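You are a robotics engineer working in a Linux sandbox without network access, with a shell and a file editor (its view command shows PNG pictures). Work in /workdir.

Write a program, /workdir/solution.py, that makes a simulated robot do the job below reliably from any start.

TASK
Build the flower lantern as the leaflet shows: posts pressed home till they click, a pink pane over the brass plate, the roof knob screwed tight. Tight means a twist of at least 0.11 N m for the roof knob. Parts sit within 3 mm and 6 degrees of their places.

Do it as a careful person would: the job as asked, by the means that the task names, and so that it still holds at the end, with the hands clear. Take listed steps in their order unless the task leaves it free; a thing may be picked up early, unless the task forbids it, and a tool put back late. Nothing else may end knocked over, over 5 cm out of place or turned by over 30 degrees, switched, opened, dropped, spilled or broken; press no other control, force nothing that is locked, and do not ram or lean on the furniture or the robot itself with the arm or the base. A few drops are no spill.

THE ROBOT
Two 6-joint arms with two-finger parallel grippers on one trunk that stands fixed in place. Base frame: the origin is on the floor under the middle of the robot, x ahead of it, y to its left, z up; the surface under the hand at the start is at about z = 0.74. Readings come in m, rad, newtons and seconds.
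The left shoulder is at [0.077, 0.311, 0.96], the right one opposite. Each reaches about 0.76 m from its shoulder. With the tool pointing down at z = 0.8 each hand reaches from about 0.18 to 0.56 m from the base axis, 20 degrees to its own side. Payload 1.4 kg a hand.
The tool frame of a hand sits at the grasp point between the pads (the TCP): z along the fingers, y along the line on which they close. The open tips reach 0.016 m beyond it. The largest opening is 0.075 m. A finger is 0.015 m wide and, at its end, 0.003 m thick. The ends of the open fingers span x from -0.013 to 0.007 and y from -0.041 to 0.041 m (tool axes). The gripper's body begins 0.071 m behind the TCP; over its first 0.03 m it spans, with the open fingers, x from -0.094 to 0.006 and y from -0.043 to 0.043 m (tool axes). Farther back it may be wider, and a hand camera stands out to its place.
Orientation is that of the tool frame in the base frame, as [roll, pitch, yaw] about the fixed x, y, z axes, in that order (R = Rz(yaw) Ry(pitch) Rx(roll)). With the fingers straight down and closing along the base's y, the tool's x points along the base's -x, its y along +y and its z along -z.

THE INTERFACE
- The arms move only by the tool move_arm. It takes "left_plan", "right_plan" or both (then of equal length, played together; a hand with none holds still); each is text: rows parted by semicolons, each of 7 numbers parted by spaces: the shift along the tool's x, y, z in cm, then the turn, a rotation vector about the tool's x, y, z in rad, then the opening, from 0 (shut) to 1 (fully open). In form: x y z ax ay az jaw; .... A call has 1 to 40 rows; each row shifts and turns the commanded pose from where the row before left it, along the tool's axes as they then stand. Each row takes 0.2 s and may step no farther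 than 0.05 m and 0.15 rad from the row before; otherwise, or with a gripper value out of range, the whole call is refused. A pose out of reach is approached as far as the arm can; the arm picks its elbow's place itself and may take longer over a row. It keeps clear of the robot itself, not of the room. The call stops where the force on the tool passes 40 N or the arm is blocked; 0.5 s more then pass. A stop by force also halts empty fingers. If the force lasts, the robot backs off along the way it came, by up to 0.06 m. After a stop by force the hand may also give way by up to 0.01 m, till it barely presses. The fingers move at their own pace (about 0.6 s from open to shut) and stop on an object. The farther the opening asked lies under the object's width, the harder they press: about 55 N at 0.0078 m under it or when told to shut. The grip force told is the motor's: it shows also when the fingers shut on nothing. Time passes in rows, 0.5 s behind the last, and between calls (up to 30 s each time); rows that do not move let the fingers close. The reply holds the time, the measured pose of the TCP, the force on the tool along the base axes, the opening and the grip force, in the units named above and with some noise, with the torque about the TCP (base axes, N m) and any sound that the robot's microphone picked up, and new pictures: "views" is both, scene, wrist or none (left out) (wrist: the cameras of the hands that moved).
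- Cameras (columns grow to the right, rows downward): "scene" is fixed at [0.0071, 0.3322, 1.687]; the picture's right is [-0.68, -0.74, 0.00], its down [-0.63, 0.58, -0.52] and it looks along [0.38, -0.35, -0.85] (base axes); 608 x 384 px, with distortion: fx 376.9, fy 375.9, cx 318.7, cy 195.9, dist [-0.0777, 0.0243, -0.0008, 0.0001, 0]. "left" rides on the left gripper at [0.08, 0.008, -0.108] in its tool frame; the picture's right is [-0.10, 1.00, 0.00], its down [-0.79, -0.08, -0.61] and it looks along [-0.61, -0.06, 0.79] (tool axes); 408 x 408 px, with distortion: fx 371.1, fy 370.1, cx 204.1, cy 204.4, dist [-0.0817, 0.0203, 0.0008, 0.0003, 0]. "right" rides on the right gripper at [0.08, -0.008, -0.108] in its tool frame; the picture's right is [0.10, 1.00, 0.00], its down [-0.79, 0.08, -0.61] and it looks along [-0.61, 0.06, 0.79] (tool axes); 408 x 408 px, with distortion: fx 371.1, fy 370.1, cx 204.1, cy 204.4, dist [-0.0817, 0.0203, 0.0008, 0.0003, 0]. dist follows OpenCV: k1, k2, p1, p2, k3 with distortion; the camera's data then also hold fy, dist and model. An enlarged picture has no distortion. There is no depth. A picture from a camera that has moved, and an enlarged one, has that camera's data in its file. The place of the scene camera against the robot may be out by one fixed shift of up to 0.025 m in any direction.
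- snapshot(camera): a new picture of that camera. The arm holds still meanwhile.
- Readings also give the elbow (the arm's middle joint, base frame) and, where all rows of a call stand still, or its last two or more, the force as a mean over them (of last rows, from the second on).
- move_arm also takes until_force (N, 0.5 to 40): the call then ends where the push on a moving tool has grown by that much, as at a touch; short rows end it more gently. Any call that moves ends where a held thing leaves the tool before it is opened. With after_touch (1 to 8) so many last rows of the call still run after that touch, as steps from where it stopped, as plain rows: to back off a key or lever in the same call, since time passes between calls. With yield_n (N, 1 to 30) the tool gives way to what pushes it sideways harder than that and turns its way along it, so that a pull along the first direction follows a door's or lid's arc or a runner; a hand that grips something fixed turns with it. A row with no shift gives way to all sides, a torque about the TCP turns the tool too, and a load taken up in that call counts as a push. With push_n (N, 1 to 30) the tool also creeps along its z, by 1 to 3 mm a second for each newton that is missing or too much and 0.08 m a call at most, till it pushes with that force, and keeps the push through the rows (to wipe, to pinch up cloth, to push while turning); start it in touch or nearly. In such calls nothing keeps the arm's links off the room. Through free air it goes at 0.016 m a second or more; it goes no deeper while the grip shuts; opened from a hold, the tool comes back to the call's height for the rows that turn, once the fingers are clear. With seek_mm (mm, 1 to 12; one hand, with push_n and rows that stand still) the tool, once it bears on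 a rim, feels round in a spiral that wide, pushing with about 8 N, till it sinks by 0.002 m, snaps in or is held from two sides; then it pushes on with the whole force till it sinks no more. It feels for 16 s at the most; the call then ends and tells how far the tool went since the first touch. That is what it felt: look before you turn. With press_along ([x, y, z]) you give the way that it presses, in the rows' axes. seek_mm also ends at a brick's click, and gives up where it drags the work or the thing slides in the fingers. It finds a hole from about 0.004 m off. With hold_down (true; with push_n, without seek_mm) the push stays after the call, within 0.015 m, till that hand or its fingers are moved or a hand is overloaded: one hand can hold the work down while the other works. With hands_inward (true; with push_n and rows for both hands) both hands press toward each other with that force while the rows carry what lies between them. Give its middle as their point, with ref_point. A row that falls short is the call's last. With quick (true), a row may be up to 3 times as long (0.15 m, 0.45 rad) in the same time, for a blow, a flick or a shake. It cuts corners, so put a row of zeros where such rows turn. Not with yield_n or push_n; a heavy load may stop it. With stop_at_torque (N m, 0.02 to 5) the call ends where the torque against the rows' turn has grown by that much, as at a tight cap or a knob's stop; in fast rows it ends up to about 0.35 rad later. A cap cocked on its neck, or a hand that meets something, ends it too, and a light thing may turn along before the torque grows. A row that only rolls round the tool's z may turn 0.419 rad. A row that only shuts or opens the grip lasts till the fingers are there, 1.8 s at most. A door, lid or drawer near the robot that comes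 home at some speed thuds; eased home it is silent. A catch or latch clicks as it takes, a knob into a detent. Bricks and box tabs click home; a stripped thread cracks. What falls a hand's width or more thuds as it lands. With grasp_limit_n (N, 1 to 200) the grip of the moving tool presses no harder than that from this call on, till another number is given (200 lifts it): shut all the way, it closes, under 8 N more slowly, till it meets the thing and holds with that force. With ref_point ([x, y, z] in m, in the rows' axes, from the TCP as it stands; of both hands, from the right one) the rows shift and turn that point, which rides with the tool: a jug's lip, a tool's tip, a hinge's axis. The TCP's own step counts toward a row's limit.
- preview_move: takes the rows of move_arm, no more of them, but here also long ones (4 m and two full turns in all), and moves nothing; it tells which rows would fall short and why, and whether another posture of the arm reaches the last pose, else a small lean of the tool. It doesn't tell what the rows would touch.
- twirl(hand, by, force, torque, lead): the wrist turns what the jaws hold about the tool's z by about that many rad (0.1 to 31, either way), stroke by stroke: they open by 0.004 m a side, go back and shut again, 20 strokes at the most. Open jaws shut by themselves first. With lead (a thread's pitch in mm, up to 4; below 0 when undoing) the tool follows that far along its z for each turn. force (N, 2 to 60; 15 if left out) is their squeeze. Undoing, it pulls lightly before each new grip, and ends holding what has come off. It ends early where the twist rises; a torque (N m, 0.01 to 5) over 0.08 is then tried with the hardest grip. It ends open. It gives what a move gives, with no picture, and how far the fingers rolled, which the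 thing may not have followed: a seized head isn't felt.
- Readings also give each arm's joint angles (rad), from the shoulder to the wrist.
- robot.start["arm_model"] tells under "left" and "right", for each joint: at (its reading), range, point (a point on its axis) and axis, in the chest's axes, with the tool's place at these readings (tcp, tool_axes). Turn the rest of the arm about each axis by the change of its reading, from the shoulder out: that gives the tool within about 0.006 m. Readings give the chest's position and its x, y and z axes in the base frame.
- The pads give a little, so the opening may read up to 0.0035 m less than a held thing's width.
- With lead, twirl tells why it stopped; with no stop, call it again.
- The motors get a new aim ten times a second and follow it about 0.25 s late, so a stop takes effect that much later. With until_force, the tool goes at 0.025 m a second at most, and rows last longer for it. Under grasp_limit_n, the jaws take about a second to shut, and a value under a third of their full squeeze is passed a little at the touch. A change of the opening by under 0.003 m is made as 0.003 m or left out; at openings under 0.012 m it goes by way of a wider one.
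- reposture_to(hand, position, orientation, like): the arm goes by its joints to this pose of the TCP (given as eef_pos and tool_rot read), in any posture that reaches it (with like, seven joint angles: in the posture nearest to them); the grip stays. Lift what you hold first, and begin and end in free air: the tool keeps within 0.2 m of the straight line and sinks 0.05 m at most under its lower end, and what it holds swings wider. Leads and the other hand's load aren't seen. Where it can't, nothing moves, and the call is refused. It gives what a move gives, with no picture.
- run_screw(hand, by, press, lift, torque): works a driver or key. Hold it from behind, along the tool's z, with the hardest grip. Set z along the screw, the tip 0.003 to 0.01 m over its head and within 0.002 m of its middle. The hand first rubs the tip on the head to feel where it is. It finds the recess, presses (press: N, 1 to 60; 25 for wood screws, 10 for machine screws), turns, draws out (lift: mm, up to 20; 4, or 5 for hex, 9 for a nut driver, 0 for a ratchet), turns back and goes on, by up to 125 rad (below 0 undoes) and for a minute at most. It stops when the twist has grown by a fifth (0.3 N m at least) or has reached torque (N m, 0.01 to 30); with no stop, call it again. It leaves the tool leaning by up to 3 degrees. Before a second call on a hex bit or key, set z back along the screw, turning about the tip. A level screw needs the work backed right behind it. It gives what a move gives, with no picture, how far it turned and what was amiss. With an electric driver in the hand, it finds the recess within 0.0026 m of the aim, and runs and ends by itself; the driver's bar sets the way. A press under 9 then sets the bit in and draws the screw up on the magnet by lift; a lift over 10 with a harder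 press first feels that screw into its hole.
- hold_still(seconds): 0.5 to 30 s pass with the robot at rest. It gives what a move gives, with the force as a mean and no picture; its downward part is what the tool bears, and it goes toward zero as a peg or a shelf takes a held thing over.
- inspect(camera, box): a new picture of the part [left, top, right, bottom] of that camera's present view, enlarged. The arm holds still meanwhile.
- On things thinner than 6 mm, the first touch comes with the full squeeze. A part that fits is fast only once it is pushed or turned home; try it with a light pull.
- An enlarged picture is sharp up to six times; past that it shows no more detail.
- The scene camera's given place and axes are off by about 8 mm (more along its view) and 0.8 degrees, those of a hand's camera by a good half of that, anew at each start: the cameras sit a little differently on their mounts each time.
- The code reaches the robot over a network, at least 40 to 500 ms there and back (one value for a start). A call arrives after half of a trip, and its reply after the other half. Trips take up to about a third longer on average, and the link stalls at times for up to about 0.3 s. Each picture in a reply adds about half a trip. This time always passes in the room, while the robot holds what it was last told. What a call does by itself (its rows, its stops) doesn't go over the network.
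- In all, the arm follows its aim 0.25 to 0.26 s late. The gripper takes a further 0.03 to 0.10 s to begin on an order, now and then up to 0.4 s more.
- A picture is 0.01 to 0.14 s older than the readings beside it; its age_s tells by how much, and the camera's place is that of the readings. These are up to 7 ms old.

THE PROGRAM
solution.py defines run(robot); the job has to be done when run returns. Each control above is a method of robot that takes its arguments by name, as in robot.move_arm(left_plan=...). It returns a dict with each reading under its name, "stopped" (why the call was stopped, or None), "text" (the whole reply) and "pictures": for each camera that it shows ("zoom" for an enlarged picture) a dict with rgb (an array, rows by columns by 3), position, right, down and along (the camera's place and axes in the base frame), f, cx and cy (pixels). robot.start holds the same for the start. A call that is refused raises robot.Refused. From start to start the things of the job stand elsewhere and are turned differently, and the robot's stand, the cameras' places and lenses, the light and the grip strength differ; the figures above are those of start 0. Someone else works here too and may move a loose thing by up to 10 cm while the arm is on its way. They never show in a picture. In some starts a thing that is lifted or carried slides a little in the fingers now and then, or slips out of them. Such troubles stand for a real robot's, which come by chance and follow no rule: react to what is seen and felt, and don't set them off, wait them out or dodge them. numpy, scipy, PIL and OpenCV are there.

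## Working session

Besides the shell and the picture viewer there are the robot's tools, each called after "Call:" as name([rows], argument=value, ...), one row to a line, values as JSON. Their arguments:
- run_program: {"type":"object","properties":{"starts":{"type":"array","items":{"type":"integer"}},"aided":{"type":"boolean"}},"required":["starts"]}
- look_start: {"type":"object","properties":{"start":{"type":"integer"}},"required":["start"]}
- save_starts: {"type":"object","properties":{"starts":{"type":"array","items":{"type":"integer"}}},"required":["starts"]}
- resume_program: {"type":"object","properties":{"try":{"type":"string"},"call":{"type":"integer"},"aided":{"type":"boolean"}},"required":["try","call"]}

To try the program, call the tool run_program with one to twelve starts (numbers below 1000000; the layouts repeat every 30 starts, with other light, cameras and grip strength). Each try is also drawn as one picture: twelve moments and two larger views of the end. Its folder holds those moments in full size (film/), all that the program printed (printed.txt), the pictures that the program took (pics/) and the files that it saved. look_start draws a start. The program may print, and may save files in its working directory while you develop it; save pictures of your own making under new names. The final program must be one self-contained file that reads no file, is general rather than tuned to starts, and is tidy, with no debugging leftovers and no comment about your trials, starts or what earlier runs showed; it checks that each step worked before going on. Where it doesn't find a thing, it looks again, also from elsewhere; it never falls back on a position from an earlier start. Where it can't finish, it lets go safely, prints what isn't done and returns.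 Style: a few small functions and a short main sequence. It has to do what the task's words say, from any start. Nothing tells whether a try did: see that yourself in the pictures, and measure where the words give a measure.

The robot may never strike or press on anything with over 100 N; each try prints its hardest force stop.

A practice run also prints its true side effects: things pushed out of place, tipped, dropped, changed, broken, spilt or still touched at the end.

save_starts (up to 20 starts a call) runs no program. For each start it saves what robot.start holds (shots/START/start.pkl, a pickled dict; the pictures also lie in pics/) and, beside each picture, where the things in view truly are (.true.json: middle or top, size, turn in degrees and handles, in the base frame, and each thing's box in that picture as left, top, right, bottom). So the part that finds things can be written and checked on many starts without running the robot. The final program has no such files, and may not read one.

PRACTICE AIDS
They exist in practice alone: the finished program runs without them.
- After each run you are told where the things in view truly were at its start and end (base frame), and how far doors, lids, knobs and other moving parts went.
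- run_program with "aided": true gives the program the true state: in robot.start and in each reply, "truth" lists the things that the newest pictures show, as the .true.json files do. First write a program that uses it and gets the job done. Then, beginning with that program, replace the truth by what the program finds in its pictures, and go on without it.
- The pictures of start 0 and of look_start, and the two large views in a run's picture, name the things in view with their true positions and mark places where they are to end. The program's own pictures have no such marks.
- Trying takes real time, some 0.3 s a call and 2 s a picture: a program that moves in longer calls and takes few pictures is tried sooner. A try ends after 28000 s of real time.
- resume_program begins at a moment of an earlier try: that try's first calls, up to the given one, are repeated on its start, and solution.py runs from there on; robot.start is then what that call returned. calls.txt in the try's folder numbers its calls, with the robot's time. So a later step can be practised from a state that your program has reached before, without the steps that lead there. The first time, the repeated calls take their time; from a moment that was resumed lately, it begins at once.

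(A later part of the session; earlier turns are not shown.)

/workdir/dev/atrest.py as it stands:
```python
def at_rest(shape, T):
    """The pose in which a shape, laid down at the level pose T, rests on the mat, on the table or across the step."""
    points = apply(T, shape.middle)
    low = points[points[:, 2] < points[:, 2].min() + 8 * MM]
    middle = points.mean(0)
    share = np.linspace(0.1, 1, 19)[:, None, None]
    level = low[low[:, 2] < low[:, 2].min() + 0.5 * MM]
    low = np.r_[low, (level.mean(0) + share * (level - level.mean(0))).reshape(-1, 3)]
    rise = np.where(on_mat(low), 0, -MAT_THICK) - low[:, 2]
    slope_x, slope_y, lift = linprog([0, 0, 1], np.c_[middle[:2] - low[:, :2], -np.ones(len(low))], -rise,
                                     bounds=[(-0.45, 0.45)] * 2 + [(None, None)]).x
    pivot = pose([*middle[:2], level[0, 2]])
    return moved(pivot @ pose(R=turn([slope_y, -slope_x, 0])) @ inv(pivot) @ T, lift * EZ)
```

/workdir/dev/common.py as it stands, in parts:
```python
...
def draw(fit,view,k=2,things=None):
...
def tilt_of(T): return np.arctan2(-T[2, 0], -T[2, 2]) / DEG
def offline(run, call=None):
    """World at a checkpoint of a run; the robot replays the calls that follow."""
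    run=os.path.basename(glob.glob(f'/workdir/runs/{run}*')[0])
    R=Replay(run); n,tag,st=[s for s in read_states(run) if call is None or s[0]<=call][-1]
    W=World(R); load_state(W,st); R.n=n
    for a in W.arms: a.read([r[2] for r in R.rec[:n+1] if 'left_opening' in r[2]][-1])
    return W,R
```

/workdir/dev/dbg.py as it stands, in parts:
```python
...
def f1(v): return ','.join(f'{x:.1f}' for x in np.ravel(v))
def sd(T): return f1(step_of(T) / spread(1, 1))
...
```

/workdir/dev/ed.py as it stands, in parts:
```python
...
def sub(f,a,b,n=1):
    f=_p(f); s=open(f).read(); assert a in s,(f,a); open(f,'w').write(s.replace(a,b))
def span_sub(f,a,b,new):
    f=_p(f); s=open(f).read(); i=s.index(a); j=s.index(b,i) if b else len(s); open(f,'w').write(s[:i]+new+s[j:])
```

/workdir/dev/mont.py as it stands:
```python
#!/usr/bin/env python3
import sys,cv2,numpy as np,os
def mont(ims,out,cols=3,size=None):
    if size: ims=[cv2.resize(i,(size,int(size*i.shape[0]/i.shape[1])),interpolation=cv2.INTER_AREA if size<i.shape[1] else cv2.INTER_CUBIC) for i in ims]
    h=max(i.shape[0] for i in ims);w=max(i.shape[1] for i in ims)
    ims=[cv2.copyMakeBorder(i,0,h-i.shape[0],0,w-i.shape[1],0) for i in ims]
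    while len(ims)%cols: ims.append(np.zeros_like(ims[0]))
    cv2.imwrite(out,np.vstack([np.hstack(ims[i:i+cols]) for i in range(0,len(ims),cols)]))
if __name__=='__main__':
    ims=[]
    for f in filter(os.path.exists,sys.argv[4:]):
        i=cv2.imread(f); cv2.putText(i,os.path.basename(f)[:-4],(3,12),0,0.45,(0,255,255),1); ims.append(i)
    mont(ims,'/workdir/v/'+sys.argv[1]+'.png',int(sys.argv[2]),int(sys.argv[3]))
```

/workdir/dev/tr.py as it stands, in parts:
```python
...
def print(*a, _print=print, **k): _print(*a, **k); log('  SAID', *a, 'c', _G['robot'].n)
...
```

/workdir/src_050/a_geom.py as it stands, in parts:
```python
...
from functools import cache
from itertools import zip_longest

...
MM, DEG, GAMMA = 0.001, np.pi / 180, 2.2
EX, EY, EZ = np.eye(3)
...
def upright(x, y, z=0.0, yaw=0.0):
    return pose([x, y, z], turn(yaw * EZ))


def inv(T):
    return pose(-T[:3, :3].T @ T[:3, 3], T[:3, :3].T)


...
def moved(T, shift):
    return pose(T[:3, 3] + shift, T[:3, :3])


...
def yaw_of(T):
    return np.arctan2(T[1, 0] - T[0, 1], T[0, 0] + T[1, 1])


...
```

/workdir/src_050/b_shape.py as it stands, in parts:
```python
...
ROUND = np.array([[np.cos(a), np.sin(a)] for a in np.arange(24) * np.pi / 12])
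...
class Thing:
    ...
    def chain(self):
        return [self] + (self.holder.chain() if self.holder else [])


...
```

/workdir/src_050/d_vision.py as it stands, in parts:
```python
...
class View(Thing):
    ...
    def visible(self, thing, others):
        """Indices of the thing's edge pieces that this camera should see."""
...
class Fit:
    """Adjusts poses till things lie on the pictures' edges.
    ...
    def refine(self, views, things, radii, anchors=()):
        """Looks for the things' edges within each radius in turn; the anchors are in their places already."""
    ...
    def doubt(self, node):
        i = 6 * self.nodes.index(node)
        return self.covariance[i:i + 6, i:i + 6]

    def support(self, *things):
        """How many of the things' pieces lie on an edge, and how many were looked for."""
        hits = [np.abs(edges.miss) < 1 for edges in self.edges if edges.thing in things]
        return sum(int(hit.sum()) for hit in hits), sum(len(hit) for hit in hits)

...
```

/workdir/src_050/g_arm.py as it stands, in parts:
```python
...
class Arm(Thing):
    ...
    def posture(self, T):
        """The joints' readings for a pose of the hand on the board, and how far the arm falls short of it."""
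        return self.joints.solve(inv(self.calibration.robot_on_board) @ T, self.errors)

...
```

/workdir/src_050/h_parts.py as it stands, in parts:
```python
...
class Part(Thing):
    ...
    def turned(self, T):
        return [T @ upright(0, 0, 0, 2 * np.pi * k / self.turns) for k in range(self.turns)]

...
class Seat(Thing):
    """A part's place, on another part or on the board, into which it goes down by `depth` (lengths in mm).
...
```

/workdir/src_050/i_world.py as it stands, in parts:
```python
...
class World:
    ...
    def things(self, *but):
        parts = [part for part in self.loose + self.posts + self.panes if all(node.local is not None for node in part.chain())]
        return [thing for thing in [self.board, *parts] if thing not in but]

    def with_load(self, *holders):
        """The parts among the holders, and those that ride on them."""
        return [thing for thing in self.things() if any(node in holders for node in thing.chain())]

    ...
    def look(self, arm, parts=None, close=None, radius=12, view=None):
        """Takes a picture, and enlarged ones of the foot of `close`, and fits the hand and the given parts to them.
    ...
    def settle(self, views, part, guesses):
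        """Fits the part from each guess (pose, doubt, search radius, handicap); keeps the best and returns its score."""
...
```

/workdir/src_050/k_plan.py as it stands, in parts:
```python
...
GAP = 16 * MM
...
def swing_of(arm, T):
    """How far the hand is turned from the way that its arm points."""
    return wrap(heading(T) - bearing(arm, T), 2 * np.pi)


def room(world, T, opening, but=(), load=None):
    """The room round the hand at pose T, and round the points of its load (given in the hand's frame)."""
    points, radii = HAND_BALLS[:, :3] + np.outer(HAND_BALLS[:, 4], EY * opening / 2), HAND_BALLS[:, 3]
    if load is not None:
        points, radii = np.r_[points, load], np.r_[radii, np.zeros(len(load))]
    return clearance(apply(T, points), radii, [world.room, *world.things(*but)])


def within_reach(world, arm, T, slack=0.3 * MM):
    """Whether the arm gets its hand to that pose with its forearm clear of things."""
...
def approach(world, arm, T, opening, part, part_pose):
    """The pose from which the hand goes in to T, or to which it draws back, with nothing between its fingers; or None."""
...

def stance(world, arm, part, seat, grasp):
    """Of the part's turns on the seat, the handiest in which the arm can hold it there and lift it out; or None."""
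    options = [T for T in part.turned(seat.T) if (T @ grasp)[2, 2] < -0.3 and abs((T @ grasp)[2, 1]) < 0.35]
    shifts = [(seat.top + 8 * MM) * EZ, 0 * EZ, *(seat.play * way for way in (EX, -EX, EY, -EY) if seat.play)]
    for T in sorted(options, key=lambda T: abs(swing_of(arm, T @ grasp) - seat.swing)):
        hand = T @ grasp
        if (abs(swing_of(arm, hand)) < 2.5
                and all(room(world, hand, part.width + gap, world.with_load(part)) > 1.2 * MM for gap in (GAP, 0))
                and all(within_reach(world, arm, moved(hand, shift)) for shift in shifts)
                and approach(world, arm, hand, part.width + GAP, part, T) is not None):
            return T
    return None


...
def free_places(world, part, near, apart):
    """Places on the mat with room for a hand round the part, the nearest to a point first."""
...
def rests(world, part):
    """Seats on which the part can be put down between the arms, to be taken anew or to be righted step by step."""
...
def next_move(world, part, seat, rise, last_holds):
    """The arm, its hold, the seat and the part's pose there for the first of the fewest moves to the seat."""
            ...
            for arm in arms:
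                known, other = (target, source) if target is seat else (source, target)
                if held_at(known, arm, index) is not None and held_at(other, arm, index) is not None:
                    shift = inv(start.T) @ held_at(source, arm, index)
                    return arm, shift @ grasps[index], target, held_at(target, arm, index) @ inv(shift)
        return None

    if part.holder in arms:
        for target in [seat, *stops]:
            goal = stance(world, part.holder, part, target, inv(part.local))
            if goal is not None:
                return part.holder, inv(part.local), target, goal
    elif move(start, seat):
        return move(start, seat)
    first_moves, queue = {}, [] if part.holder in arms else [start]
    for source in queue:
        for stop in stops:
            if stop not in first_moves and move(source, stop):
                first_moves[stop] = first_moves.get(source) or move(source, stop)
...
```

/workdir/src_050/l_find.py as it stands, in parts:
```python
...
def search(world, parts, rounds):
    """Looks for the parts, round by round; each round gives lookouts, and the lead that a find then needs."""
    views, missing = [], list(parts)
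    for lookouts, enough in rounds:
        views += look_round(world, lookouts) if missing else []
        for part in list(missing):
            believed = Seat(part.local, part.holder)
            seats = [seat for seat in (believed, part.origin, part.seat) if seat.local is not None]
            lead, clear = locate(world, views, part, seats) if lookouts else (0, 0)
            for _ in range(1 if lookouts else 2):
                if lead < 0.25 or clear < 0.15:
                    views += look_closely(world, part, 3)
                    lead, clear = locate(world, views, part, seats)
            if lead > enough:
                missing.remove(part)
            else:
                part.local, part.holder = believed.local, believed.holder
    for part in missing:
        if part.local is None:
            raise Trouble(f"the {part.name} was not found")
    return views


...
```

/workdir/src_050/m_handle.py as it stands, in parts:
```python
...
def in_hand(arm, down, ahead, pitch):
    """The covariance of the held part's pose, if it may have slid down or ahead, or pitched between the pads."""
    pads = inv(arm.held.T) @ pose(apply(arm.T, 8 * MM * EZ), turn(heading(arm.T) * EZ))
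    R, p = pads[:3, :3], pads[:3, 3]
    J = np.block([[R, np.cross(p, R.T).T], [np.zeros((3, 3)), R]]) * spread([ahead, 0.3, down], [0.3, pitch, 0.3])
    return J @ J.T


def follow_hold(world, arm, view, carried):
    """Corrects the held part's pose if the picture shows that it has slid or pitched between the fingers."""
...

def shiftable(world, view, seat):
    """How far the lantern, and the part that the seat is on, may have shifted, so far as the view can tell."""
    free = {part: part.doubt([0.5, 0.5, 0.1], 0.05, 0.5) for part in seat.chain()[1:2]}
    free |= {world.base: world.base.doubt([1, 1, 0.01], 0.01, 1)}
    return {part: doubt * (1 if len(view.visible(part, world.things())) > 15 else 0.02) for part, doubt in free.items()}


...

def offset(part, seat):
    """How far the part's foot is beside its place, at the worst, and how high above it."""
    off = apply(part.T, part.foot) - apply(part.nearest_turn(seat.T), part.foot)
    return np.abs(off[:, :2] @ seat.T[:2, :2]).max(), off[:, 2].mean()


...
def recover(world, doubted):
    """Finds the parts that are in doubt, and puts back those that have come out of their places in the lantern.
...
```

View /workdir/v/a1.png

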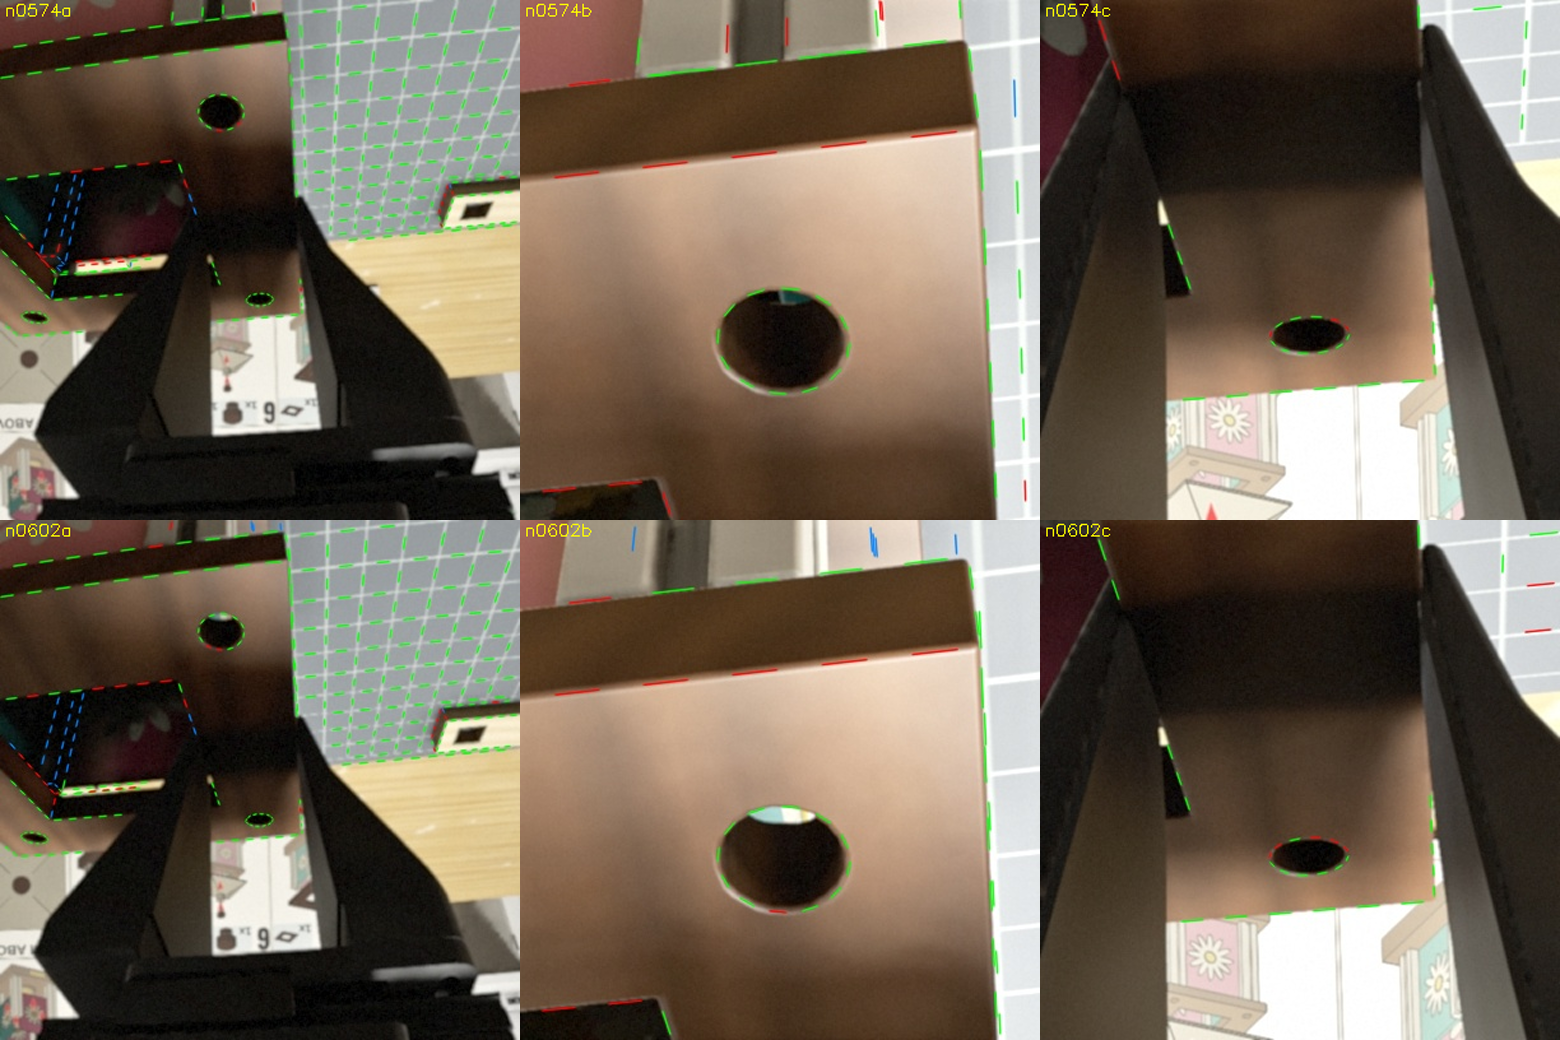

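```bash
cd /workdir/dev; for r in ../runs/050_start1* ../runs/049_start*; do grep -B1 -h "settled base" $r/log.txt | grep -v '^--' | paste - - | awk -v r=$(basename $r) '{for(i=1;i<=NF;i++) if($i=="settled" && $(i+2)<0.66) print r, $0}' | sed 's/board [0-9/]* *[-0-9.,]*//' | cut -c1-200; done | head -90
```

```text
050_start102   n0236 watch l  | base 33/58 0.3,-0.1,0.0,0.0,0.0,-0.2 | post 94/121 0.1,0.1,0.0,0.1,-0.1,0.0	  settled base 0.64 0.0,-0.0,0.0,0.0,0.0,-0.0
050_start102   n0529 watch l  | base 7/7 -0.0,0.0,0.0,-0.0,0.0,-0.1 | frame 194/233 -0.0,0.0,0.1,0.1,-0.1,-0.0	  settled base 0.47 -0.0,0.0,0.0,-0.0,0.0,-0.0
050_start102   n0540 watch l  | base 8/8 0.0,0.0,0.0,-0.0,-0.0,-0.0 | frame 185/229 -0.0,0.0,0.1,0.1,-0.0,-0.1	  settled base 0.57 -0.0,0.0,0.0,-0.0,-0.0,-0.0
050_start102   n0544 watch l  | base 4/5 0.0,-0.0,-0.0,0.0,-0.0,0.0 | frame 191/229 -0.0,0.0,0.1,0.0,0.0,-0.0	  settled base 0.49 0.0,-0.0,-0.0,0.0,0.0,0.0
050_start103   n0556 watch l  | base 2/2 0.0,0.0,-0.0,0.0,0.0,0.0 | frame 165/207 0.0,0.0,0.1,0.0,-0.0,0.0	  settled base 0.36 0.0,-0.0,-0.0,-0.0,0.0,-0.0
050_start103   n0568 watch l  | base 2/2 0.0,0.0,-0.0,-0.0,0.0,0.0 | frame 168/207 0.0,0.0,0.1,0.0,-0.1,0.0	  settled base 0.41 0.0,0.0,-0.0,-0.0,0.0,-0.0
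050_start103   n0580 watch l  | base 1/1 0.0,0.0,-0.0,-0.0,0.0,-0.0 | frame 157/207 0.0,0.0,0.1,-0.0,-0.0,0.0	  settled base 0.31 0.0,-0.0,-0.0,-0.0,0.0,-0.0
050_start103   n0589 watch l  | base 1/1 -0.0,-0.0,0.0,0.0,-0.0,0.0 | frame 174/207 0.0,0.0,0.1,0.0,-0.1,0.0	  settled base 0.41 -0.0,-0.0,-0.0,0.0,-0.0,0.0
050_start105   n0538 watch l  | base 1/1 0.0,-0.0,0.0,0.0,0.0,0.0 | frame 166/216 0.1,0.0,0.1,0.0,-0.1,0.1	  settled base 0.42 0.0,-0.0,0.0,0.0,0.0,0.0
050_start105   n0544 watch l  | base 2/2 -0.0,-0.1,0.0,0.0,-0.0,-0.0 | frame 166/214 0.0,0.0,0.1,0.0,-0.0,0.1	  settled base 0.42 0.0,-0.0,0.0,0.0,-0.0,-0.0
050_start105   n0554 watch l  | base 1/1 0.0,-0.0,0.0,-0.0,0.0,-0.0 | frame 167/217 0.0,0.0,0.1,-0.0,-0.0,0.1	  settled base 0.42 0.0,-0.0,-0.0,-0.0,0.0,-0.0
050_start105   n0562 watch l  | base 2/2 0.0,-0.0,0.0,0.0,0.0,0.0 | frame 169/217 0.0,0.0,0.1,0.0,-0.0,0.1	  settled base 0.43 0.0,-0.0,0.0,0.0,-0.0,-0.0
050_start106   n0164 watch l  | base 21/24 -0.0,0.1,0.0,0.0,-0.0,0.1 | post 63/89 0.0,0.2,-0.0,0.1,-0.0,0.0	  settled base 0.62 -0.0,0.0,0.0,0.0,-0.0,0.0
050_start106   n0169 watch l  | base 14/21 0.0,0.0,-0.0,0.0,-0.0,0.1 | post 60/89 0.0,0.2,-0.0,0.1,-0.0,0.0	  settled base 0.63 -0.0,0.0,0.0,0.0,-0.0,0.1
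050_start106   n0186 watch l  | base 15/20 0.0,-0.0,-0.0,0.0,-0.0,0.0 | post 57/89 0.0,0.1,0.1,0.0,-0.0,-0.0	  settled base 0.61 0.0,0.0,0.0,0.0,-0.0,0.0
050_start106   n0195 watch l  | base 15/18 0.0,-0.0,-0.0,-0.0,-0.0,0.0 | post 53/89 0.1,0.1,0.0,0.1,-0.1,0.0	  settled base 0.65 0.0,-0.0,-0.0,-0.0,-0.0,-0.0
050_start106   n0569 watch l  | base 1/1 -0.0,-0.0,0.0,0.0,-0.0,0.0 | frame 174/205 -0.0,-0.0,0.1,0.0,-0.0,-0.0	  settled base 0.48 -0.0,-0.0,0.0,0.0,-0.0,0.0
050_start106   n0573 watch l  | base 1/1 -0.0,0.0,-0.0,-0.0,-0.0,-0.0 | frame 175/205 -0.0,-0.0,0.1,0.0,-0.0,-0.0	  settled base 0.58 0.0,0.0,-0.0,0.0,-0.0,0.0
050_start107   n0499 watch l  | base 0/0 -0.0,-0.0,0.0,-0.0,0.0,-0.0 | frame 128/156 0.0,0.0,0.1,-0.0,-0.1,0.0	  settled base 0.23 -0.0,-0.0,0.0,-0.0,0.0,-0.0
050_start107   n0502 watch l  | base 0/0 -0.0,0.0,0.0,0.0,-0.0,0.0 | frame 123/156 0.0,0.0,0.1,-0.0,-0.1,0.0	  settled base 0.27 -0.0,0.0,0.0,0.0,-0.0,0.0
050_start108   n0482 watch r  | base 1/7 0.1,-0.0,-0.0,0.0,0.0,-0.0 | frame 90/136 0.1,-0.0,0.1,-0.0,-0.1,-0.1	  settled base 0.32 0.0,-0.0,-0.0,0.0,0.0,-0.0
050_start108   n0489 watch r  | base 3/9 0.0,-0.0,-0.0,0.0,0.0,-0.0 | frame 95/139 0.0,-0.0,0.1,-0.0,-0.1,-0.0	  settled base 0.36 0.0,-0.0,-0.0,-0.0,0.0,-0.0
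050_start110   n0535 watch l  | base 0/1 -0.0,0.1,-0.0,0.0,0.0,0.1 | frame 159/195 0.0,0.0,0.1,0.0,-0.1,0.0	  settled base 0.43 -0.0,0.0,0.0,0.0,-0.0,0.0
050_start111   n0734 look_from r 	  settled base 0.53 1.3,2.7,-0.1,0.2,-0.4,-1.6
050_start111   n0765 look_from r 	  settled base 0.50 0.9,1.2,-0.2,0.2,-0.1,0.2
050_start112   n0543 watch l  | base 9/11 -0.0,0.0,0.0,-0.0,-0.0,0.0 | frame 166/190 -0.0,0.0,0.1,0.0,-0.1,-0.0	  settled base 0.52 -0.0,0.0,0.0,-0.0,-0.0,0.0
050_start112   n0554 watch l  | base 12/12 0.0,-0.0,-0.0,-0.0,0.0,-0.1 | frame 172/192 -0.0,-0.0,0.1,-0.0,-0.0,-0.1	  settled base 0.57 -0.0,-0.0,-0.0,0.0,0.0,-0.0
050_start112   n0563 watch l  | base 10/10 0.0,0.0,0.0,0.0,-0.0,0.0 | frame 164/190 -0.0,0.0,0.1,0.0,-0.1,-0.0	  settled base 0.48 0.0,0.0,0.0,0.0,-0.0,0.0
050_start114   n0205 watch l  | base 20/49 -0.1,-0.3,-0.0,0.0,-0.0,0.4 | post 81/113 0.0,0.1,0.0,0.0,-0.0,0.0	  settled base 0.50 -0.0,-0.1,-0.0,0.0,0.0,0.1
050_start114   n0574 watch l  | base 1/1 0.0,-0.0,-0.0,0.0,0.0,-0.0 | frame 158/186 0.1,-0.1,0.1,-0.0,-0.1,0.1	  settled base 0.35 -0.7,1.3,0.0,-0.0,0.0,-0.0
050_start114   n0580 watch l  | base 1/2 -0.0,-0.0,-0.0,0.0,-0.0,0.0 | frame 154/186 0.1,-0.0,0.1,-0.0,-0.1,0.0	  settled base 0.23 0.7,1.4,0.0,0.0,-0.0,0.1
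050_start114   n0588 watch l  | base 3/4 -0.0,0.0,0.0,-0.0,0.0,-0.0 | frame 153/186 0.1,-0.0,0.1,-0.0,-0.1,0.0	  settled base 0.29 0.7,1.4,0.0,0.0,-0.0,0.0
050_start114   n0592 watch l  | base 0/2 0.0,0.0,-0.0,0.0,-0.0,0.0 | frame 154/186 0.1,-0.0,0.1,-0.0,-0.1,0.0	  settled base 0.30 0.7,1.3,0.0,-0.0,0.0,-0.0
050_start114   n0602 watch l  | base 0/2 0.0,0.0,0.0,0.0,-0.0,0.0 | frame 151/185 0.1,-0.0,0.1,-0.0,-0.1,0.0	  settled base 0.23 0.7,1.3,0.0,-0.0,0.0,-0.0
050_start114   n0612 watch l  | base 1/5 -0.1,0.0,0.0,0.0,-0.0,0.1 | frame 155/185 0.1,-0.0,0.0,-0.1,-0.1,0.0	  settled base 0.42 0.8,1.4,0.0,-0.0,0.0,0.0
050_start114   n0620 watch l  | base 1/1 -0.0,0.0,0.0,-0.0,-0.0,-0.0 | frame 154/185 0.1,-0.0,0.1,-0.0,-0.1,0.0	  settled base 0.30 -0.0,0.0,0.0,-0.0,0.0,-0.0
050_start114   n0630 watch l  | base 1/2 -0.0,-0.0,-0.0,-0.0,0.0,-0.0 | frame 153/185 0.1,-0.0,0.1,-0.1,-0.1,0.0	  settled base 0.37 -0.0,-0.0,-0.0,-0.0,0.0,-0.0
050_start114   n0634 watch l  | base 1/2 -0.1,0.0,0.0,-0.0,-0.0,0.0 | frame 151/185 0.1,-0.0,0.1,-0.0,-0.1,0.0	  settled base 0.35 -0.0,0.0,0.0,-0.0,-0.0,0.0
050_start114   n0647 watch l  | base 2/2 -0.0,-0.0,-0.0,0.0,-0.0,0.0 | frame 155/185 0.1,-0.0,0.1,-0.1,-0.1,0.0	  settled base 0.31 -0.0,-0.0,-0.0,0.0,0.0,-0.0
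050_start114   n0654 watch l  | base 0/0 0.0,-0.0,-0.0,0.0,-0.0,0.0 | frame 154/185 0.1,-0.0,0.1,-0.0,-0.1,0.0	  settled base 0.24 -1.4,0.0,0.0,-0.0,0.0,-0.1
050_start114   n0666 watch l  | base 2/2 -0.0,0.0,0.0,-0.0,-0.0,0.0 | frame 146/185 0.1,-0.0,0.1,0.0,-0.1,-0.0	  settled base 0.24 -0.0,0.0,0.0,-0.0,-0.0,0.0
050_start114   n0671 watch l  | base 2/2 0.0,-0.0,-0.0,-0.0,0.0,-0.0 | frame 149/185 0.1,-0.0,0.1,-0.1,-0.1,0.0	  settled base 0.34 0.0,-0.0,-0.0,0.0,0.0,-0.0
050_start114   n0680 watch l  | base 2/2 -0.1,0.0,0.0,0.0,-0.0,0.1 | frame 154/185 0.1,-0.0,0.1,-0.0,-0.1,0.0	  settled base 0.28 0.0,0.0,0.0,-0.0,-0.0,0.0
050_start115   n0312 watch l  | base 37/53 -0.1,-0.0,0.0,-0.0,0.0,0.0 | post 80/115 0.0,0.1,0.0,0.0,-0.0,0.0	  settled base 0.63 -0.0,0.0,0.0,-0.0,0.0,-0.0
050_start115   n0641 watch r  | base 0/0 0.1,0.0,0.0,-0.0,0.0,-0.0 | frame 130/158 0.0,-0.0,0.0,0.0,-0.0,-0.0	  settled base 0.36 0.0,0.0,0.0,0.0,0.0,-0.0
050_start117   n0563 watch l  | base 0/0 -0.0,-0.0,-0.0,-0.0,0.0,-0.0 | frame 117/170 0.0,0.0,0.2,-0.1,0.0,0.0	  settled base 0.25 0.0,-0.0,-0.0,-0.0,0.0,-0.0
050_start117   n0569 watch l  | base 0/0 -0.0,-0.0,-0.0,-0.0,0.0,-0.0 | frame 123/170 0.0,0.0,0.2,-0.0,-0.0,0.0	  settled base 0.19 -0.0,-0.0,0.0,0.0,-0.0,0.0
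049_start101   settled base 0.50 0.2,0.2,0.0,0.1,0.0,0.0	  settled base 0.24 7.0,2.5,0.2,0.3,0.2,-0.5
049_start101   settled base 0.50 0.2,0.2,0.0,0.1,0.0,0.0	  settled base 0.24 7.0,2.5,0.2,0.3,0.2,-0.5
049_start101   settled base 0.50 0.4,1.1,0.0,0.0,0.0,-0.7	  settled base 0.30 -10.3,-3.2,0.3,-0.3,0.3,-1.9
049_start101   settled base 0.50 0.4,1.1,0.0,0.0,0.0,-0.7	  settled base 0.30 -10.3,-3.2,0.3,-0.3,0.3,-1.9
049_start101   settled base 0.26 -0.6,11.1,-0.1,1.9,0.1,2.3	  settled base 0.21 -6.2,5.5,0.6,5.2,-1.1,-1.0
049_start101   settled base 0.26 -0.6,11.1,-0.1,1.9,0.1,2.3	  settled base 0.21 -6.2,5.5,0.6,5.2,-1.1,-1.0
049_start101   settled base 0.21 1.2,-7.7,7.0,-3.9,-1.8,-0.2	  n0649 look_from r 
049_start101   settled base 0.65 -0.4,-0.4,0.2,-0.1,0.2,0.0	  settled base 0.22 0.8,-1.0,1.1,2.5,-0.6,-0.2
049_start101   settled base 0.65 -0.4,-0.4,0.2,-0.1,0.2,0.0	  settled base 0.22 0.8,-1.0,1.1,2.5,-0.6,-0.2
049_start101   settled base 0.65 -0.2,0.5,0.1,-0.2,0.2,-0.7	  settled base 0.20 0.2,9.7,-0.2,3.7,3.4,-0.1
049_start101   settled base 0.65 -0.2,0.5,0.1,-0.2,0.2,-0.7	  settled base 0.20 0.2,9.7,-0.2,3.7,3.4,-0.1
049_start101   settled base 0.22 -5.4,5.3,-0.1,0.1,0.2,-0.0	  settled base 0.22 2.5,10.7,0.2,0.4,0.1,0.1
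049_start101   settled base 0.22 -5.4,5.3,-0.1,0.1,0.2,-0.0	  settled base 0.22 2.5,10.7,0.2,0.4,0.1,0.1
049_start101   settled base 0.28 -11.5,-1.9,0.2,0.2,0.5,-1.7	
049_start76   settled base 0.56 -0.0,-0.0,-0.0,0.0,0.0,-0.0	  n0173 watch l  | base 20/28 -0.0,-0.0,-0.0,0.0,0.0,-0.0 | post 71/98 0.2,0.1,0.0,0.0,-0.1,-0.0
049_start76   settled base 0.55 0.0,-0.0,-0.0,0.0,0.0,0.0	  n0182 watch l  | base 20/25 -0.0,0.0,-0.0,-0.0,0.0,-0.0 | post 59/94 0.0,0.2,0.0,0.1,-0.0,-0.0
049_start76   settled base 0.58 -0.0,0.0,-0.0,-0.0,0.0,0.0	  n0193 watch l  | base 16/25 0.0,0.0,0.0,-0.0,-0.0,0.0 | post 59/94 0.1,0.2,0.0,0.1,-0.0,-0.0
049_start76   settled base 0.52 -0.0,0.0,0.0,-0.0,-0.0,0.0	  n0211 watch l  | base 31/33 -0.0,-0.0,-0.0,0.0,0.0,-0.0 | post 56/92 0.1,0.2,-0.1,0.0,-0.1,-0.0
049_start76   settled base 0.61 -0.0,-0.0,-0.0,0.0,0.0,-0.0	  n0220 watch l  | base 13/23 -0.0,0.0,-0.0,0.0,0.0,-0.1 | post 58/91 0.1,0.1,-0.0,0.1,-0.1,-0.0
049_start76   settled base 0.45 -0.0,0.0,-0.0,0.0,0.0,-0.0	  n0225 watch l  | base 20/22 0.1,0.0,0.0,-0.0,-0.0,0.0 | post 57/91 0.0,0.2,0.0,0.1,-0.0,-0.0
049_start76   settled base 0.57 0.0,0.0,0.0,-0.0,-0.0,0.0	  n0273 watch l  | base 133/186 0.0,-0.1,0.0,0.0,0.0,0.0 | post 100/127 0.0,0.1,-0.0,0.1,-0.0,0.0
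049_start76   settled base 0.33 -7.2,-0.4,-0.3,0.4,-0.7,-0.3	  settled base 0.31 -6.5,9.3,-0.0,1.4,0.5,0.4
049_start76   settled base 0.33 -7.2,-0.4,-0.3,0.4,-0.7,-0.3	  settled base 0.31 -6.5,9.3,-0.0,1.4,0.5,0.4
049_start76   settled base 0.31 -3.9,-0.6,-0.4,-0.2,-0.1,0.3	  settled base 0.40 0.1,0.2,0.1,3.0,-1.5,-0.7
049_start76   settled base 0.31 -3.9,-0.6,-0.4,-0.2,-0.1,0.3	  settled base 0.40 0.1,0.2,0.1,3.0,-1.5,-0.7
049_start76   settled base 0.44 -0.6,0.3,-0.1,-1.5,-0.1,1.1	  settled base 0.39 5.7,6.8,0.1,-1.0,-0.7,0.0
049_start76   settled base 0.44 -0.6,0.3,-0.1,-1.5,-0.1,1.1	  settled base 0.39 5.7,6.8,0.1,-1.0,-0.7,0.0
049_start76   settled base 0.46 -4.3,-5.7,-0.4,-0.0,0.1,-1.1	  n0675 look_from l 
049_start76   settled base 0.31 -8.0,-0.5,-0.3,0.1,-0.4,-0.0	  settled base 0.32 -7.2,9.5,-0.3,1.5,0.9,0.4
049_start76   settled base 0.31 -8.0,-0.5,-0.3,0.1,-0.4,-0.0	  settled base 0.32 -7.2,9.5,-0.3,1.5,0.9,0.4
049_start76   settled base 0.33 -3.9,-0.7,-0.5,-0.1,-0.1,0.3	  settled base 0.49 -0.3,-0.8,0.2,-1.2,-1.5,2.1
049_start76   settled base 0.33 -3.9,-0.7,-0.5,-0.1,-0.1,0.3	  settled base 0.49 -0.3,-0.8,0.2,-1.2,-1.5,2.1
049_start76   settled base 0.40 6.6,-0.0,-0.2,3.9,-2.7,-0.1	  settled base 0.42 -0.6,0.1,-0.1,-1.2,0.1,1.1
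049_start76   settled base 0.40 6.6,-0.0,-0.2,3.9,-2.7,-0.1	  settled base 0.42 -0.6,0.1,-0.1,-1.2,0.1,1.1
049_start76   settled base 0.34 -4.8,6.5,-0.3,-2.0,0.3,1.4	  n0691 look_from l 
049_start76   settled base 0.31 -8.7,-0.6,-0.2,-0.1,-0.2,-0.0	  settled base 0.27 -0.5,-4.8,0.2,-0.5,-0.0,-0.4
049_start76   settled base 0.31 -8.7,-0.6,-0.2,-0.1,-0.2,-0.0	  settled base 0.27 -0.5,-4.8,0.2,-0.5,-0.0,-0.4
049_start76   settled base 0.31 -3.5,-0.5,-0.3,-0.1,-0.3,0.2	  settled base 0.26 12.8,-0.5,1.9,2.5,-7.9,0.5
049_start76   settled base 0.31 -3.5,-0.5,-0.3,-0.1,-0.3,0.2	  settled base 0.26 12.8,-0.5,1.9,2.5,-7.9,0.5
049_start76   settled base 0.23 -1.3,7.9,-0.7,-2.0,-4.2,0.2	  settled base 0.24 13.2,-0.2,1.3,0.1,-1.1,0.9
049_start76   settled base 0.23 -1.3,7.9,-0.7,-2.0,-4.2,0.2	  settled base 0.24 13.2,-0.2,1.3,0.1,-1.1,0.9
049_start76   settled base 0.22 9.0,1.1,1.1,-0.9,0.4,-0.4	  n0697 look_from l 
049_start76   settled base 0.32 -8.6,-0.5,-0.2,0.0,-0.2,-0.1	  settled base 0.27 -0.5,-4.8,0.1,-0.4,-0.0,-0.4
```

```bash
cd /workdir/dev; cat common.py | head -60; cat build.py; cat ed.py
```

```text
import sys,pickle,glob,json,time
sys.path.insert(0,'/workdir/dev')
for f in sorted(glob.glob('/workdir/src/*.py')): exec(compile(open(f).read(),f,'exec'))
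from mont import mont
from scipy.optimize import linprog
exec(open("/workdir/dev/atrest.py").read())
np.set_printoptions(precision=2,suppress=True,linewidth=200)
def campose(p):
    u,_,v=np.linalg.svd(np.c_[p['right'],p['down'],p['along']]); return pose(p['position'],u@v)
def load(run): return {n:(p,a) for n,p,a in pickle.load(open(f'/workdir/runs/{run}/log.pkl','rb'))}
def rectify(v,x0,x1,y0,y1,z=0,res=1.0):
    X,Y=np.meshgrid(np.arange(x1,x0,-res),np.arange(y1,y0,-res),indexing='ij')
    px=v.project(np.dstack([X,Y,np.full_like(X,z)])*MM)
    return (v.colours(px)*v.inside(px)[...,None]).astype(np.uint8)[...,::-1]
def gam(rgb): return (255*(np.asarray(rgb)/255.)**0.6).astype(np.uint8)
def draw(fit,view,k=2,things=None):
    im=cv2.resize(gam(view.rgb)[...,::-1],None,fx=k,fy=k,interpolation=cv2.INTER_CUBIC).copy()
    for e in fit.edges:
        if e.view is not view: continue
        s=e.thing.shape
        a,b=(view.project(apply(e.thing.T,s.middle[e.index]+t*s.half[e.index])) for t in(-.5,.5))
        for p,q,m in zip(a,b,e.miss):
            c=(0,255,0) if abs(m)<1 else (0,0,255) if np.isfinite(m) else (255,128,0)
            cv2.line(im,tuple((((p+.5)*k-.5)*16).astype(int)),tuple((((q+.5)*k-.5)*16).astype(int)),c,1,cv2.LINE_AA,4)
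    return im
def records(run):
    out=[]
    with open(glob.glob(f'/workdir/runs/{run}*/rec.pkl')[0],'rb') as f:
        while True:
            try: out.append(pickle.load(f))
            except Exception: return out
def unpack(d):
    d=dict(d); d['pictures']={c:{**p,'rgb':cv2.imdecode(p['rgb'],1)} for c,p in d['pictures'].items()}; return d
class Diverged(BaseException): pass
class Replay:
    class Refused(Exception): pass
    def __init__(self,run): self.rec=records(run); self.start=unpack(self.rec[0][2]); self.n=0
    def __getattr__(self,name):
        def call(**kw):
            self.n+=1
            if self.n>=len(self.rec) or self.rec[self.n][0]!=name: raise Diverged(self.n,name)
            return unpack(self.rec[self.n][2])
        return call
import os
_src=open('/workdir/dev/dbg.py').read()
for _a,_b in (('def f1','def truths'),('def overlay','_states = open'),('def read_states','def resumed'),('def seat_err','def tilt_of')): exec(_src[_src.index(_a):_src.index(_b)])
def tilt_of(T): return np.arctan2(-T[2, 0], -T[2, 2]) / DEG
def offline(run, call=None):
    """World at a checkpoint of a run; the robot replays the calls that follow."""
    run=os.path.basename(glob.glob(f'/workdir/runs/{run}*')[0])
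    R=Replay(run); n,tag,st=[s for s in read_states(run) if call is None or s[0]<=call][-1]
    W=World(R); load_state(W,st); R.n=n
    for a in W.arms: a.read([r[2] for r in R.rec[:n+1] if 'left_opening' in r[2]][-1])
    return W,R
#!/usr/bin/env python3
"""build.py [extra files | python lines...]: src/*.py (+extras) -> solution.py"""
import sys,glob,ast
s=''.join(open(f).read() for f in sorted(glob.glob('/workdir/src/*.py')))+''.join(open('/workdir/dev/'+a).read() if a.endswith('.py') else a+'\n' for a in sys.argv[1:])
ast.parse(s); open('/workdir/solution.py','w').write(s)
import os
def _p(f): return next(p for p in ('/workdir/'+f,'/workdir/src/'+f,'/workdir/dev/'+f) if os.path.exists(p))
def sub(f,a,b,n=1):
    f=_p(f); s=open(f).read(); assert a in s,(f,a); open(f,'w').write(s.replace(a,b))
def span_sub(f,a,b,new):
    f=_p(f); s=open(f).read(); i=s.index(a); j=s.index(b,i) if b else len(s); open(f,'w').write(s[:i]+new+s[j:])
```

```bash
cd /workdir/dev; cat > t70.py <<'E'
from common import *
W,R=offline('050_start114',694)
f=W.frame; arm=f.holder
print(arm.side, 'hand', sd(arm.T), 'frame', sd(f.T), 'barred', arm.barred)
g=inv(f.local); print('grasp', sd(g), tilt_of(g))
seat=Seat(upright(0,0,124*MM),W.base,8)
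print('base',sd(W.base.T), 'shoulder',arm.shoulder)
def why(target):
    for T in f.turned(target.T):
        hand=T@g
        print('  yaw',f1(yaw_of(T)/DEG),'swing',f1(swing_of(arm,hand)),'room',[f1(room(W,hand,f.width+gap,W.with_load(f))/MM) for gap in (GAP,0)],
          'reach',[within_reach(W,arm,moved(hand,s)) for s in ((target.top+8*MM)*EZ,0*EZ)], 'short',f1(arm.posture(hand)[1]/MM),'appr',approach(W,arm,hand,f.width+GAP,f,T) is not None)
why(seat)
st=rests(W,f); print(len(st))
for s in st[:5]: print(s.T[:2,3]); why(s)
print(free_places(W,f,f.T[:2,3],0.015)[:10])
for p in W.loose: print(p.name,sd(p.T))
E
python3 t70.py
```

```text
left hand -234.4,511.6,238.0,0.2,179.1,1.4 frame -239.0,465.6,220.0,13.9,13.5,88.7 barred []
grasp 46.1,1.5,18.2,116.4,117.6,-18.3 18.45255048786841
base -122.0,-55.0,-0.3,-0.0,0.1,-1.0 shoulder [-0.42  0.4   0.16]
  yaw -1.0 swing -0.7 room ['19.8', '12.0'] reach [np.False_, np.False_] short 240.5 appr False
  yaw 89.0 swing 0.9 room ['19.1', '11.1'] reach [np.False_, np.False_] short 5.8 appr False
  yaw 179.0 swing 2.6 room ['19.5', '12.1'] reach [np.False_, np.False_] short 195.4 appr False
  yaw -91.0 swing -2.1 room ['19.7', '11.7'] reach [np.False_, np.False_] short 277.7 appr False
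13
[-0.13  0.15]
  yaw 0.0 swing -0.9 room ['0.6', '0.7'] reach [True, True] short 0.0 appr False
  yaw 90.0 swing 0.6 room ['0.6', '0.7'] reach [True, True] short 0.0 appr False
  yaw 180.0 swing 2.4 room ['0.6', '0.7'] reach [np.False_, np.False_] short 79.5 appr False
  yaw -90.0 swing -2.4 room ['0.6', '0.7'] reach [np.False_, np.False_] short 80.3 appr False
[-0.07  0.15]
  yaw 0.0 swing -1.0 room ['0.6', '0.7'] reach [True, True] short 0.1 appr False
  yaw 90.0 swing 0.5 room ['0.6', '0.7'] reach [True, True] short 0.0 appr False
  yaw 180.0 swing 2.3 room ['0.6', '0.7'] reach [np.False_, np.False_] short 58.7 appr False
  yaw -90.0 swing -2.4 room ['0.6', '0.7'] reach [np.False_, np.False_] short 97.7 appr False
[-0.13  0.2 ]
  yaw 0.0 swing -1.0 room ['0.6', '0.7'] reach [True, True] short 0.1 appr False
  yaw 90.0 swing 0.5 room ['0.6', '0.7'] reach [True, True] short 0.0 appr False
  yaw 180.0 swing 2.2 room ['0.6', '0.7'] reach [np.False_, np.False_] short 58.3 appr False
  yaw -90.0 swing -2.4 room ['0.6', '0.7'] reach [np.False_, np.False_] short 98.6 appr False
[-0.07  0.2 ]
  yaw 0.0 swing -1.1 room ['0.6', '0.7'] reach [True, True] short 0.2 appr False
  yaw 90.0 swing 0.4 room ['0.6', '0.7'] reach [True, True] short 0.0 appr False
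  yaw 180.0 swing 2.1 room ['0.6', '0.7'] reach [np.False_, np.False_] short 38.0 appr False
  yaw -90.0 swing -2.5 room ['0.6', '0.7'] reach [np.False_, np.False_] short 115.0 appr False
[-0.13  0.25]
  yaw 0.0 swing -1.2 room ['0.6', '0.7'] reach [True, True] short 0.2 appr False
  yaw 90.0 swing 0.3 room ['0.6', '0.7'] reach [True, True] short 0.1 appr False
  yaw 180.0 swing 2.1 room ['0.6', '0.7'] reach [np.False_, np.False_] short 32.1 appr False
  yaw -90.0 swing -2.6 room ['0.6', '0.7'] reach [np.False_, np.False_] short 119.4 appr False
[array([-0.13,  0.31]), array([-0.11,  0.31]), array([-0.13,  0.29]), array([-0.09,  0.31]), array([-0.11,  0.29]), array([-0.13,  0.27]), array([-0.07,  0.31]), array([-0.09,  0.29]), array([-0.11,  0.27]), array([-0.13,  0.25])]
base -122.0,-55.0,-0.3,-0.0,0.1,-1.0
cup -121.2,-55.1,23.7,-0.0,0.1,-16.1
candle -120.6,-54.8,27.7,0.0,0.1,13.5
frame -239.0,465.6,220.0,13.9,13.5,88.7
roof -144.1,-363.9,0.2,-0.2,0.1,-22.3
knob -85.0,-250.2,0.0,-0.0,-0.0,-0.1
```

```bash
cd /workdir/dev; python3 - <<'E'
from ed import *
span_sub('m_handle.py','def shiftable(','def offset(','''def in_view(world, view, part):
    return len(view.visible(part, world.things())) > 15


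def shiftable(world, view, seat):
    """How far the lantern, and the part that the seat is on, may have shifted, so far as the view can tell."""
    free = {part: part.doubt([0.5, 0.5, 0.1], 0.05, 0.5) for part in seat.chain()[1:2]}
    free |= {world.base: world.base.doubt([1, 1, 0.01], 0.01, 1)}
    return {part: doubt * (1 if in_view(world, view, part) else 0.02) for part, doubt in free.items()}


def watch(world, arm, seat, close=False, carried=False):
    """Measures the held part against the lantern."""
    part, view = arm.held, arm.view()
    follow_hold(world, arm, view, carried)
    free = shiftable(world, view, seat) | {part: in_hand(arm, 0.3, 0.05, 0.3)}
    fit, base = world.look(arm, free, part if close else None, radius=8, view=view), world.base
    if close and seat.holder is base and in_view(world, view, base):
        shifts = [(moved(base.local, 1.5 * MM * np.r_[way, 0]), free[base], 3, 0.03) for way in ROUND[::4]]
        world.settle(fit.views, base, [(base.local, free[base], 3, 0), *shifts])
    return fit


''')
sub('l_find.py','''            seats = [seat for seat in (believed, part.origin, part.seat) if seat.local is not None]
''','''            seats = [seat for seat in (believed, part.origin, part.seat)
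                     if seat.local is not None and math.dist(seat.T[:2, 3], believed.T[:2, 3]) < 0.1]
''')
sub('k_plan.py','''def stance(world, arm, part, seat, grasp):
    """Of the part's turns on the seat, the handiest in which the arm can hold it there and lift it out; or None."""
    options = [T for T in part.turned(seat.T) if (T @ grasp)[2, 2] < -0.3 and abs((T @ grasp)[2, 1]) < 0.35]
''','''def stance(world, arm, part, seat, grasp, above=0):
    """Of the part's turns on or above the seat, the handiest in which the arm can hold it and lift it out; or None."""
    options = [T for T in part.turned(moved(seat.T, above * EZ)) if (T @ grasp)[2, 2] < -0.3 and abs((T @ grasp)[2, 1]) < 0.35]
''')
sub('k_plan.py','''        for target in [seat, *stops]:
            goal = stance(world, part.holder, part, target, inv(part.local))
''','''        for above, target in product((0, 4 * MM), [seat, *stops]):
            goal = stance(world, part.holder, part, target, inv(part.local), above)
''')
sub('a_geom.py','from itertools import zip_longest','from itertools import product, zip_longest')
E
cat > t71.py <<'E'
from common import *
W,R=offline('050_start114',694)
f=W.frame
seat=Seat(upright(0,0,124*MM),W.base,8)
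o=next_move(W,f,seat,0.02,f.holds); print(o[0].side,o[2] is seat,sd(o[3]))
E
python3 t71.py; ./around 050_start111 "slipped" 8 30 | cut -c1-200
```

```text
left False -125.0,150.0,4.0,0.0,0.0,90.0
  FINAL pane .1,.1,0,0,0,.1
##### frame and roof c 629 cpu 259 real 2672
== frame c 629 t 845.1
  chose left  tilt 20.0 -3.1,46.4,19.4 headings 22.4,0
  n0631 pick l board 77/82  .2,-.3,.2,.1,.2,0
  settled frame .88 0,.3,.2,.2,-.1,.2
  n0637 pick l board 53/56  .4,-.3,0,.1,.1,0
    c639 move_arm {} stopped in row 3 (left hand): the held thing left the tool; the commanded pose is now the measured one
  SAID Trying again, as the frame slipped out of the fingers. c 639
  FIND ['frame'] c 639
  settled frame .26 -6.9,2.0,-.7,-.1,.9,.5
  settled frame .73 0,.3,-.1,-.5,-.2,-.2
  settled frame .63 .2,-.4,.6,4.7,.1,-.1
  settled frame .75 -123.2,-45.5,123.2,0,-.9,-1.1
  settled frame .00 -123.2,-45.5,131.2,0,0,0
  located frame lead .52 1.28 3 on base -123.3,-45.5,128.7 lean .9 yaw -1.1
##### frame and roof c 647 cpu 263 real 2704
== frame c 647 t 874.2
  FINAL frame 0,.4,-.8,0,-.8,-1.1
== roof c 647 t 874.2
  chose right  tilt 10.0 -1.6,0,61.0 headings -21.1,-1.1
  n0649 pick r board 127/128  .3,.5,.1,-.1,.1,.1
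  settled roof .73 .1,-.2,-.2,.2,0,0
  n0654 pick r board 87/89  .6,1.1,.1,-.2,.1,-.1
  picked True .0269 .5,.1,-.2,-.2,.3,.1
  n0658 watch r board 136/156  .4,.5,-.1,-.1,.1,-.1 | frame 0/0 0,0,0,0,0,0 | base 0/0 0,0,0,0,0,0 | roof 99/144 0,0,0,0,0,0
  n0665 watch r board 135/141  0,0,.1,0,0,0 | frame 0/0 0,0,0,0,0,0 | base 0/0 0,0,0,0,0,0 | roof 110/170 0,0,0,-.1,.1,0
  aligned .3,-.5,9.5,-.1,.1,0 3.0,1.9,-.1
  pushed 5 -1.0,-.2,.9,-.2,.1,.1 1.2,-.1,.3
  pushed 5 -.7,-.6,-2.4,-.1,0,.1 3.3,.7,6.7
  SHIFTED -.8,0,0,.1,.9,.2
  n0669 watch r board 134/141  -.2,0,-.4,0,-.1,.1 | frame 0/0 0,0,0,0,0,0 | base 0/0 0,0,0,0,0,0 | roof 107/147 0,0,0,0,0,0
  entered -1.3,-.6,-2.1,0,.8,.2 3.3,.7,6.7
  sunk -1.3,-.6,-2.1,0,.8,.2 3.3,.7,6.7
  n0673 release r board 219/231  -.1,-.3,.2,.1,0,.1 | frame 0/0 0,0,0,0,0,0 | base 0/0 0,0,0,0,0,0
  settled roof .67 -.5,0,-.5,0,0,-.1
  FINAL roof -1.3,-.3,-1.8,.1,.7,.2
##### knob c 673 cpu 267 real 2756
  chose right  tilt 0 0,0,28.0 headings 60.5,119.1
```

```bash
cd /workdir/dev; cat > t72.py <<'E'
from common import *
W,R=offline('050_start111',639)
f=W.frame
print(R.n, sd(f.T))
_loc=locate
def locate(world,views,part,seats):
    print([sd(s.T) for s in seats])
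    keep=part.local,part.holder
    part.holder,part.local=part.seat.holder,part.seat.local
    fit=Fit({part:part.doubt(2,2,3)},world.things()).refine(views,[part],(6,4,2.5)); print(fit.support(part))
    mont([draw(fit,v) for v in views],'/workdir/v/a1.png',3,600)
    part.local,part.holder=keep
    o=_loc(world,views,part,seats); print(o,sd(part.T),part.holder); return o
try: recover(W,{f})
except Diverged as e: print('div',e)
E
python3 t72.py
```

```text
639 -52.7,275.6,19.3,0.0,-0.1,22.6
```

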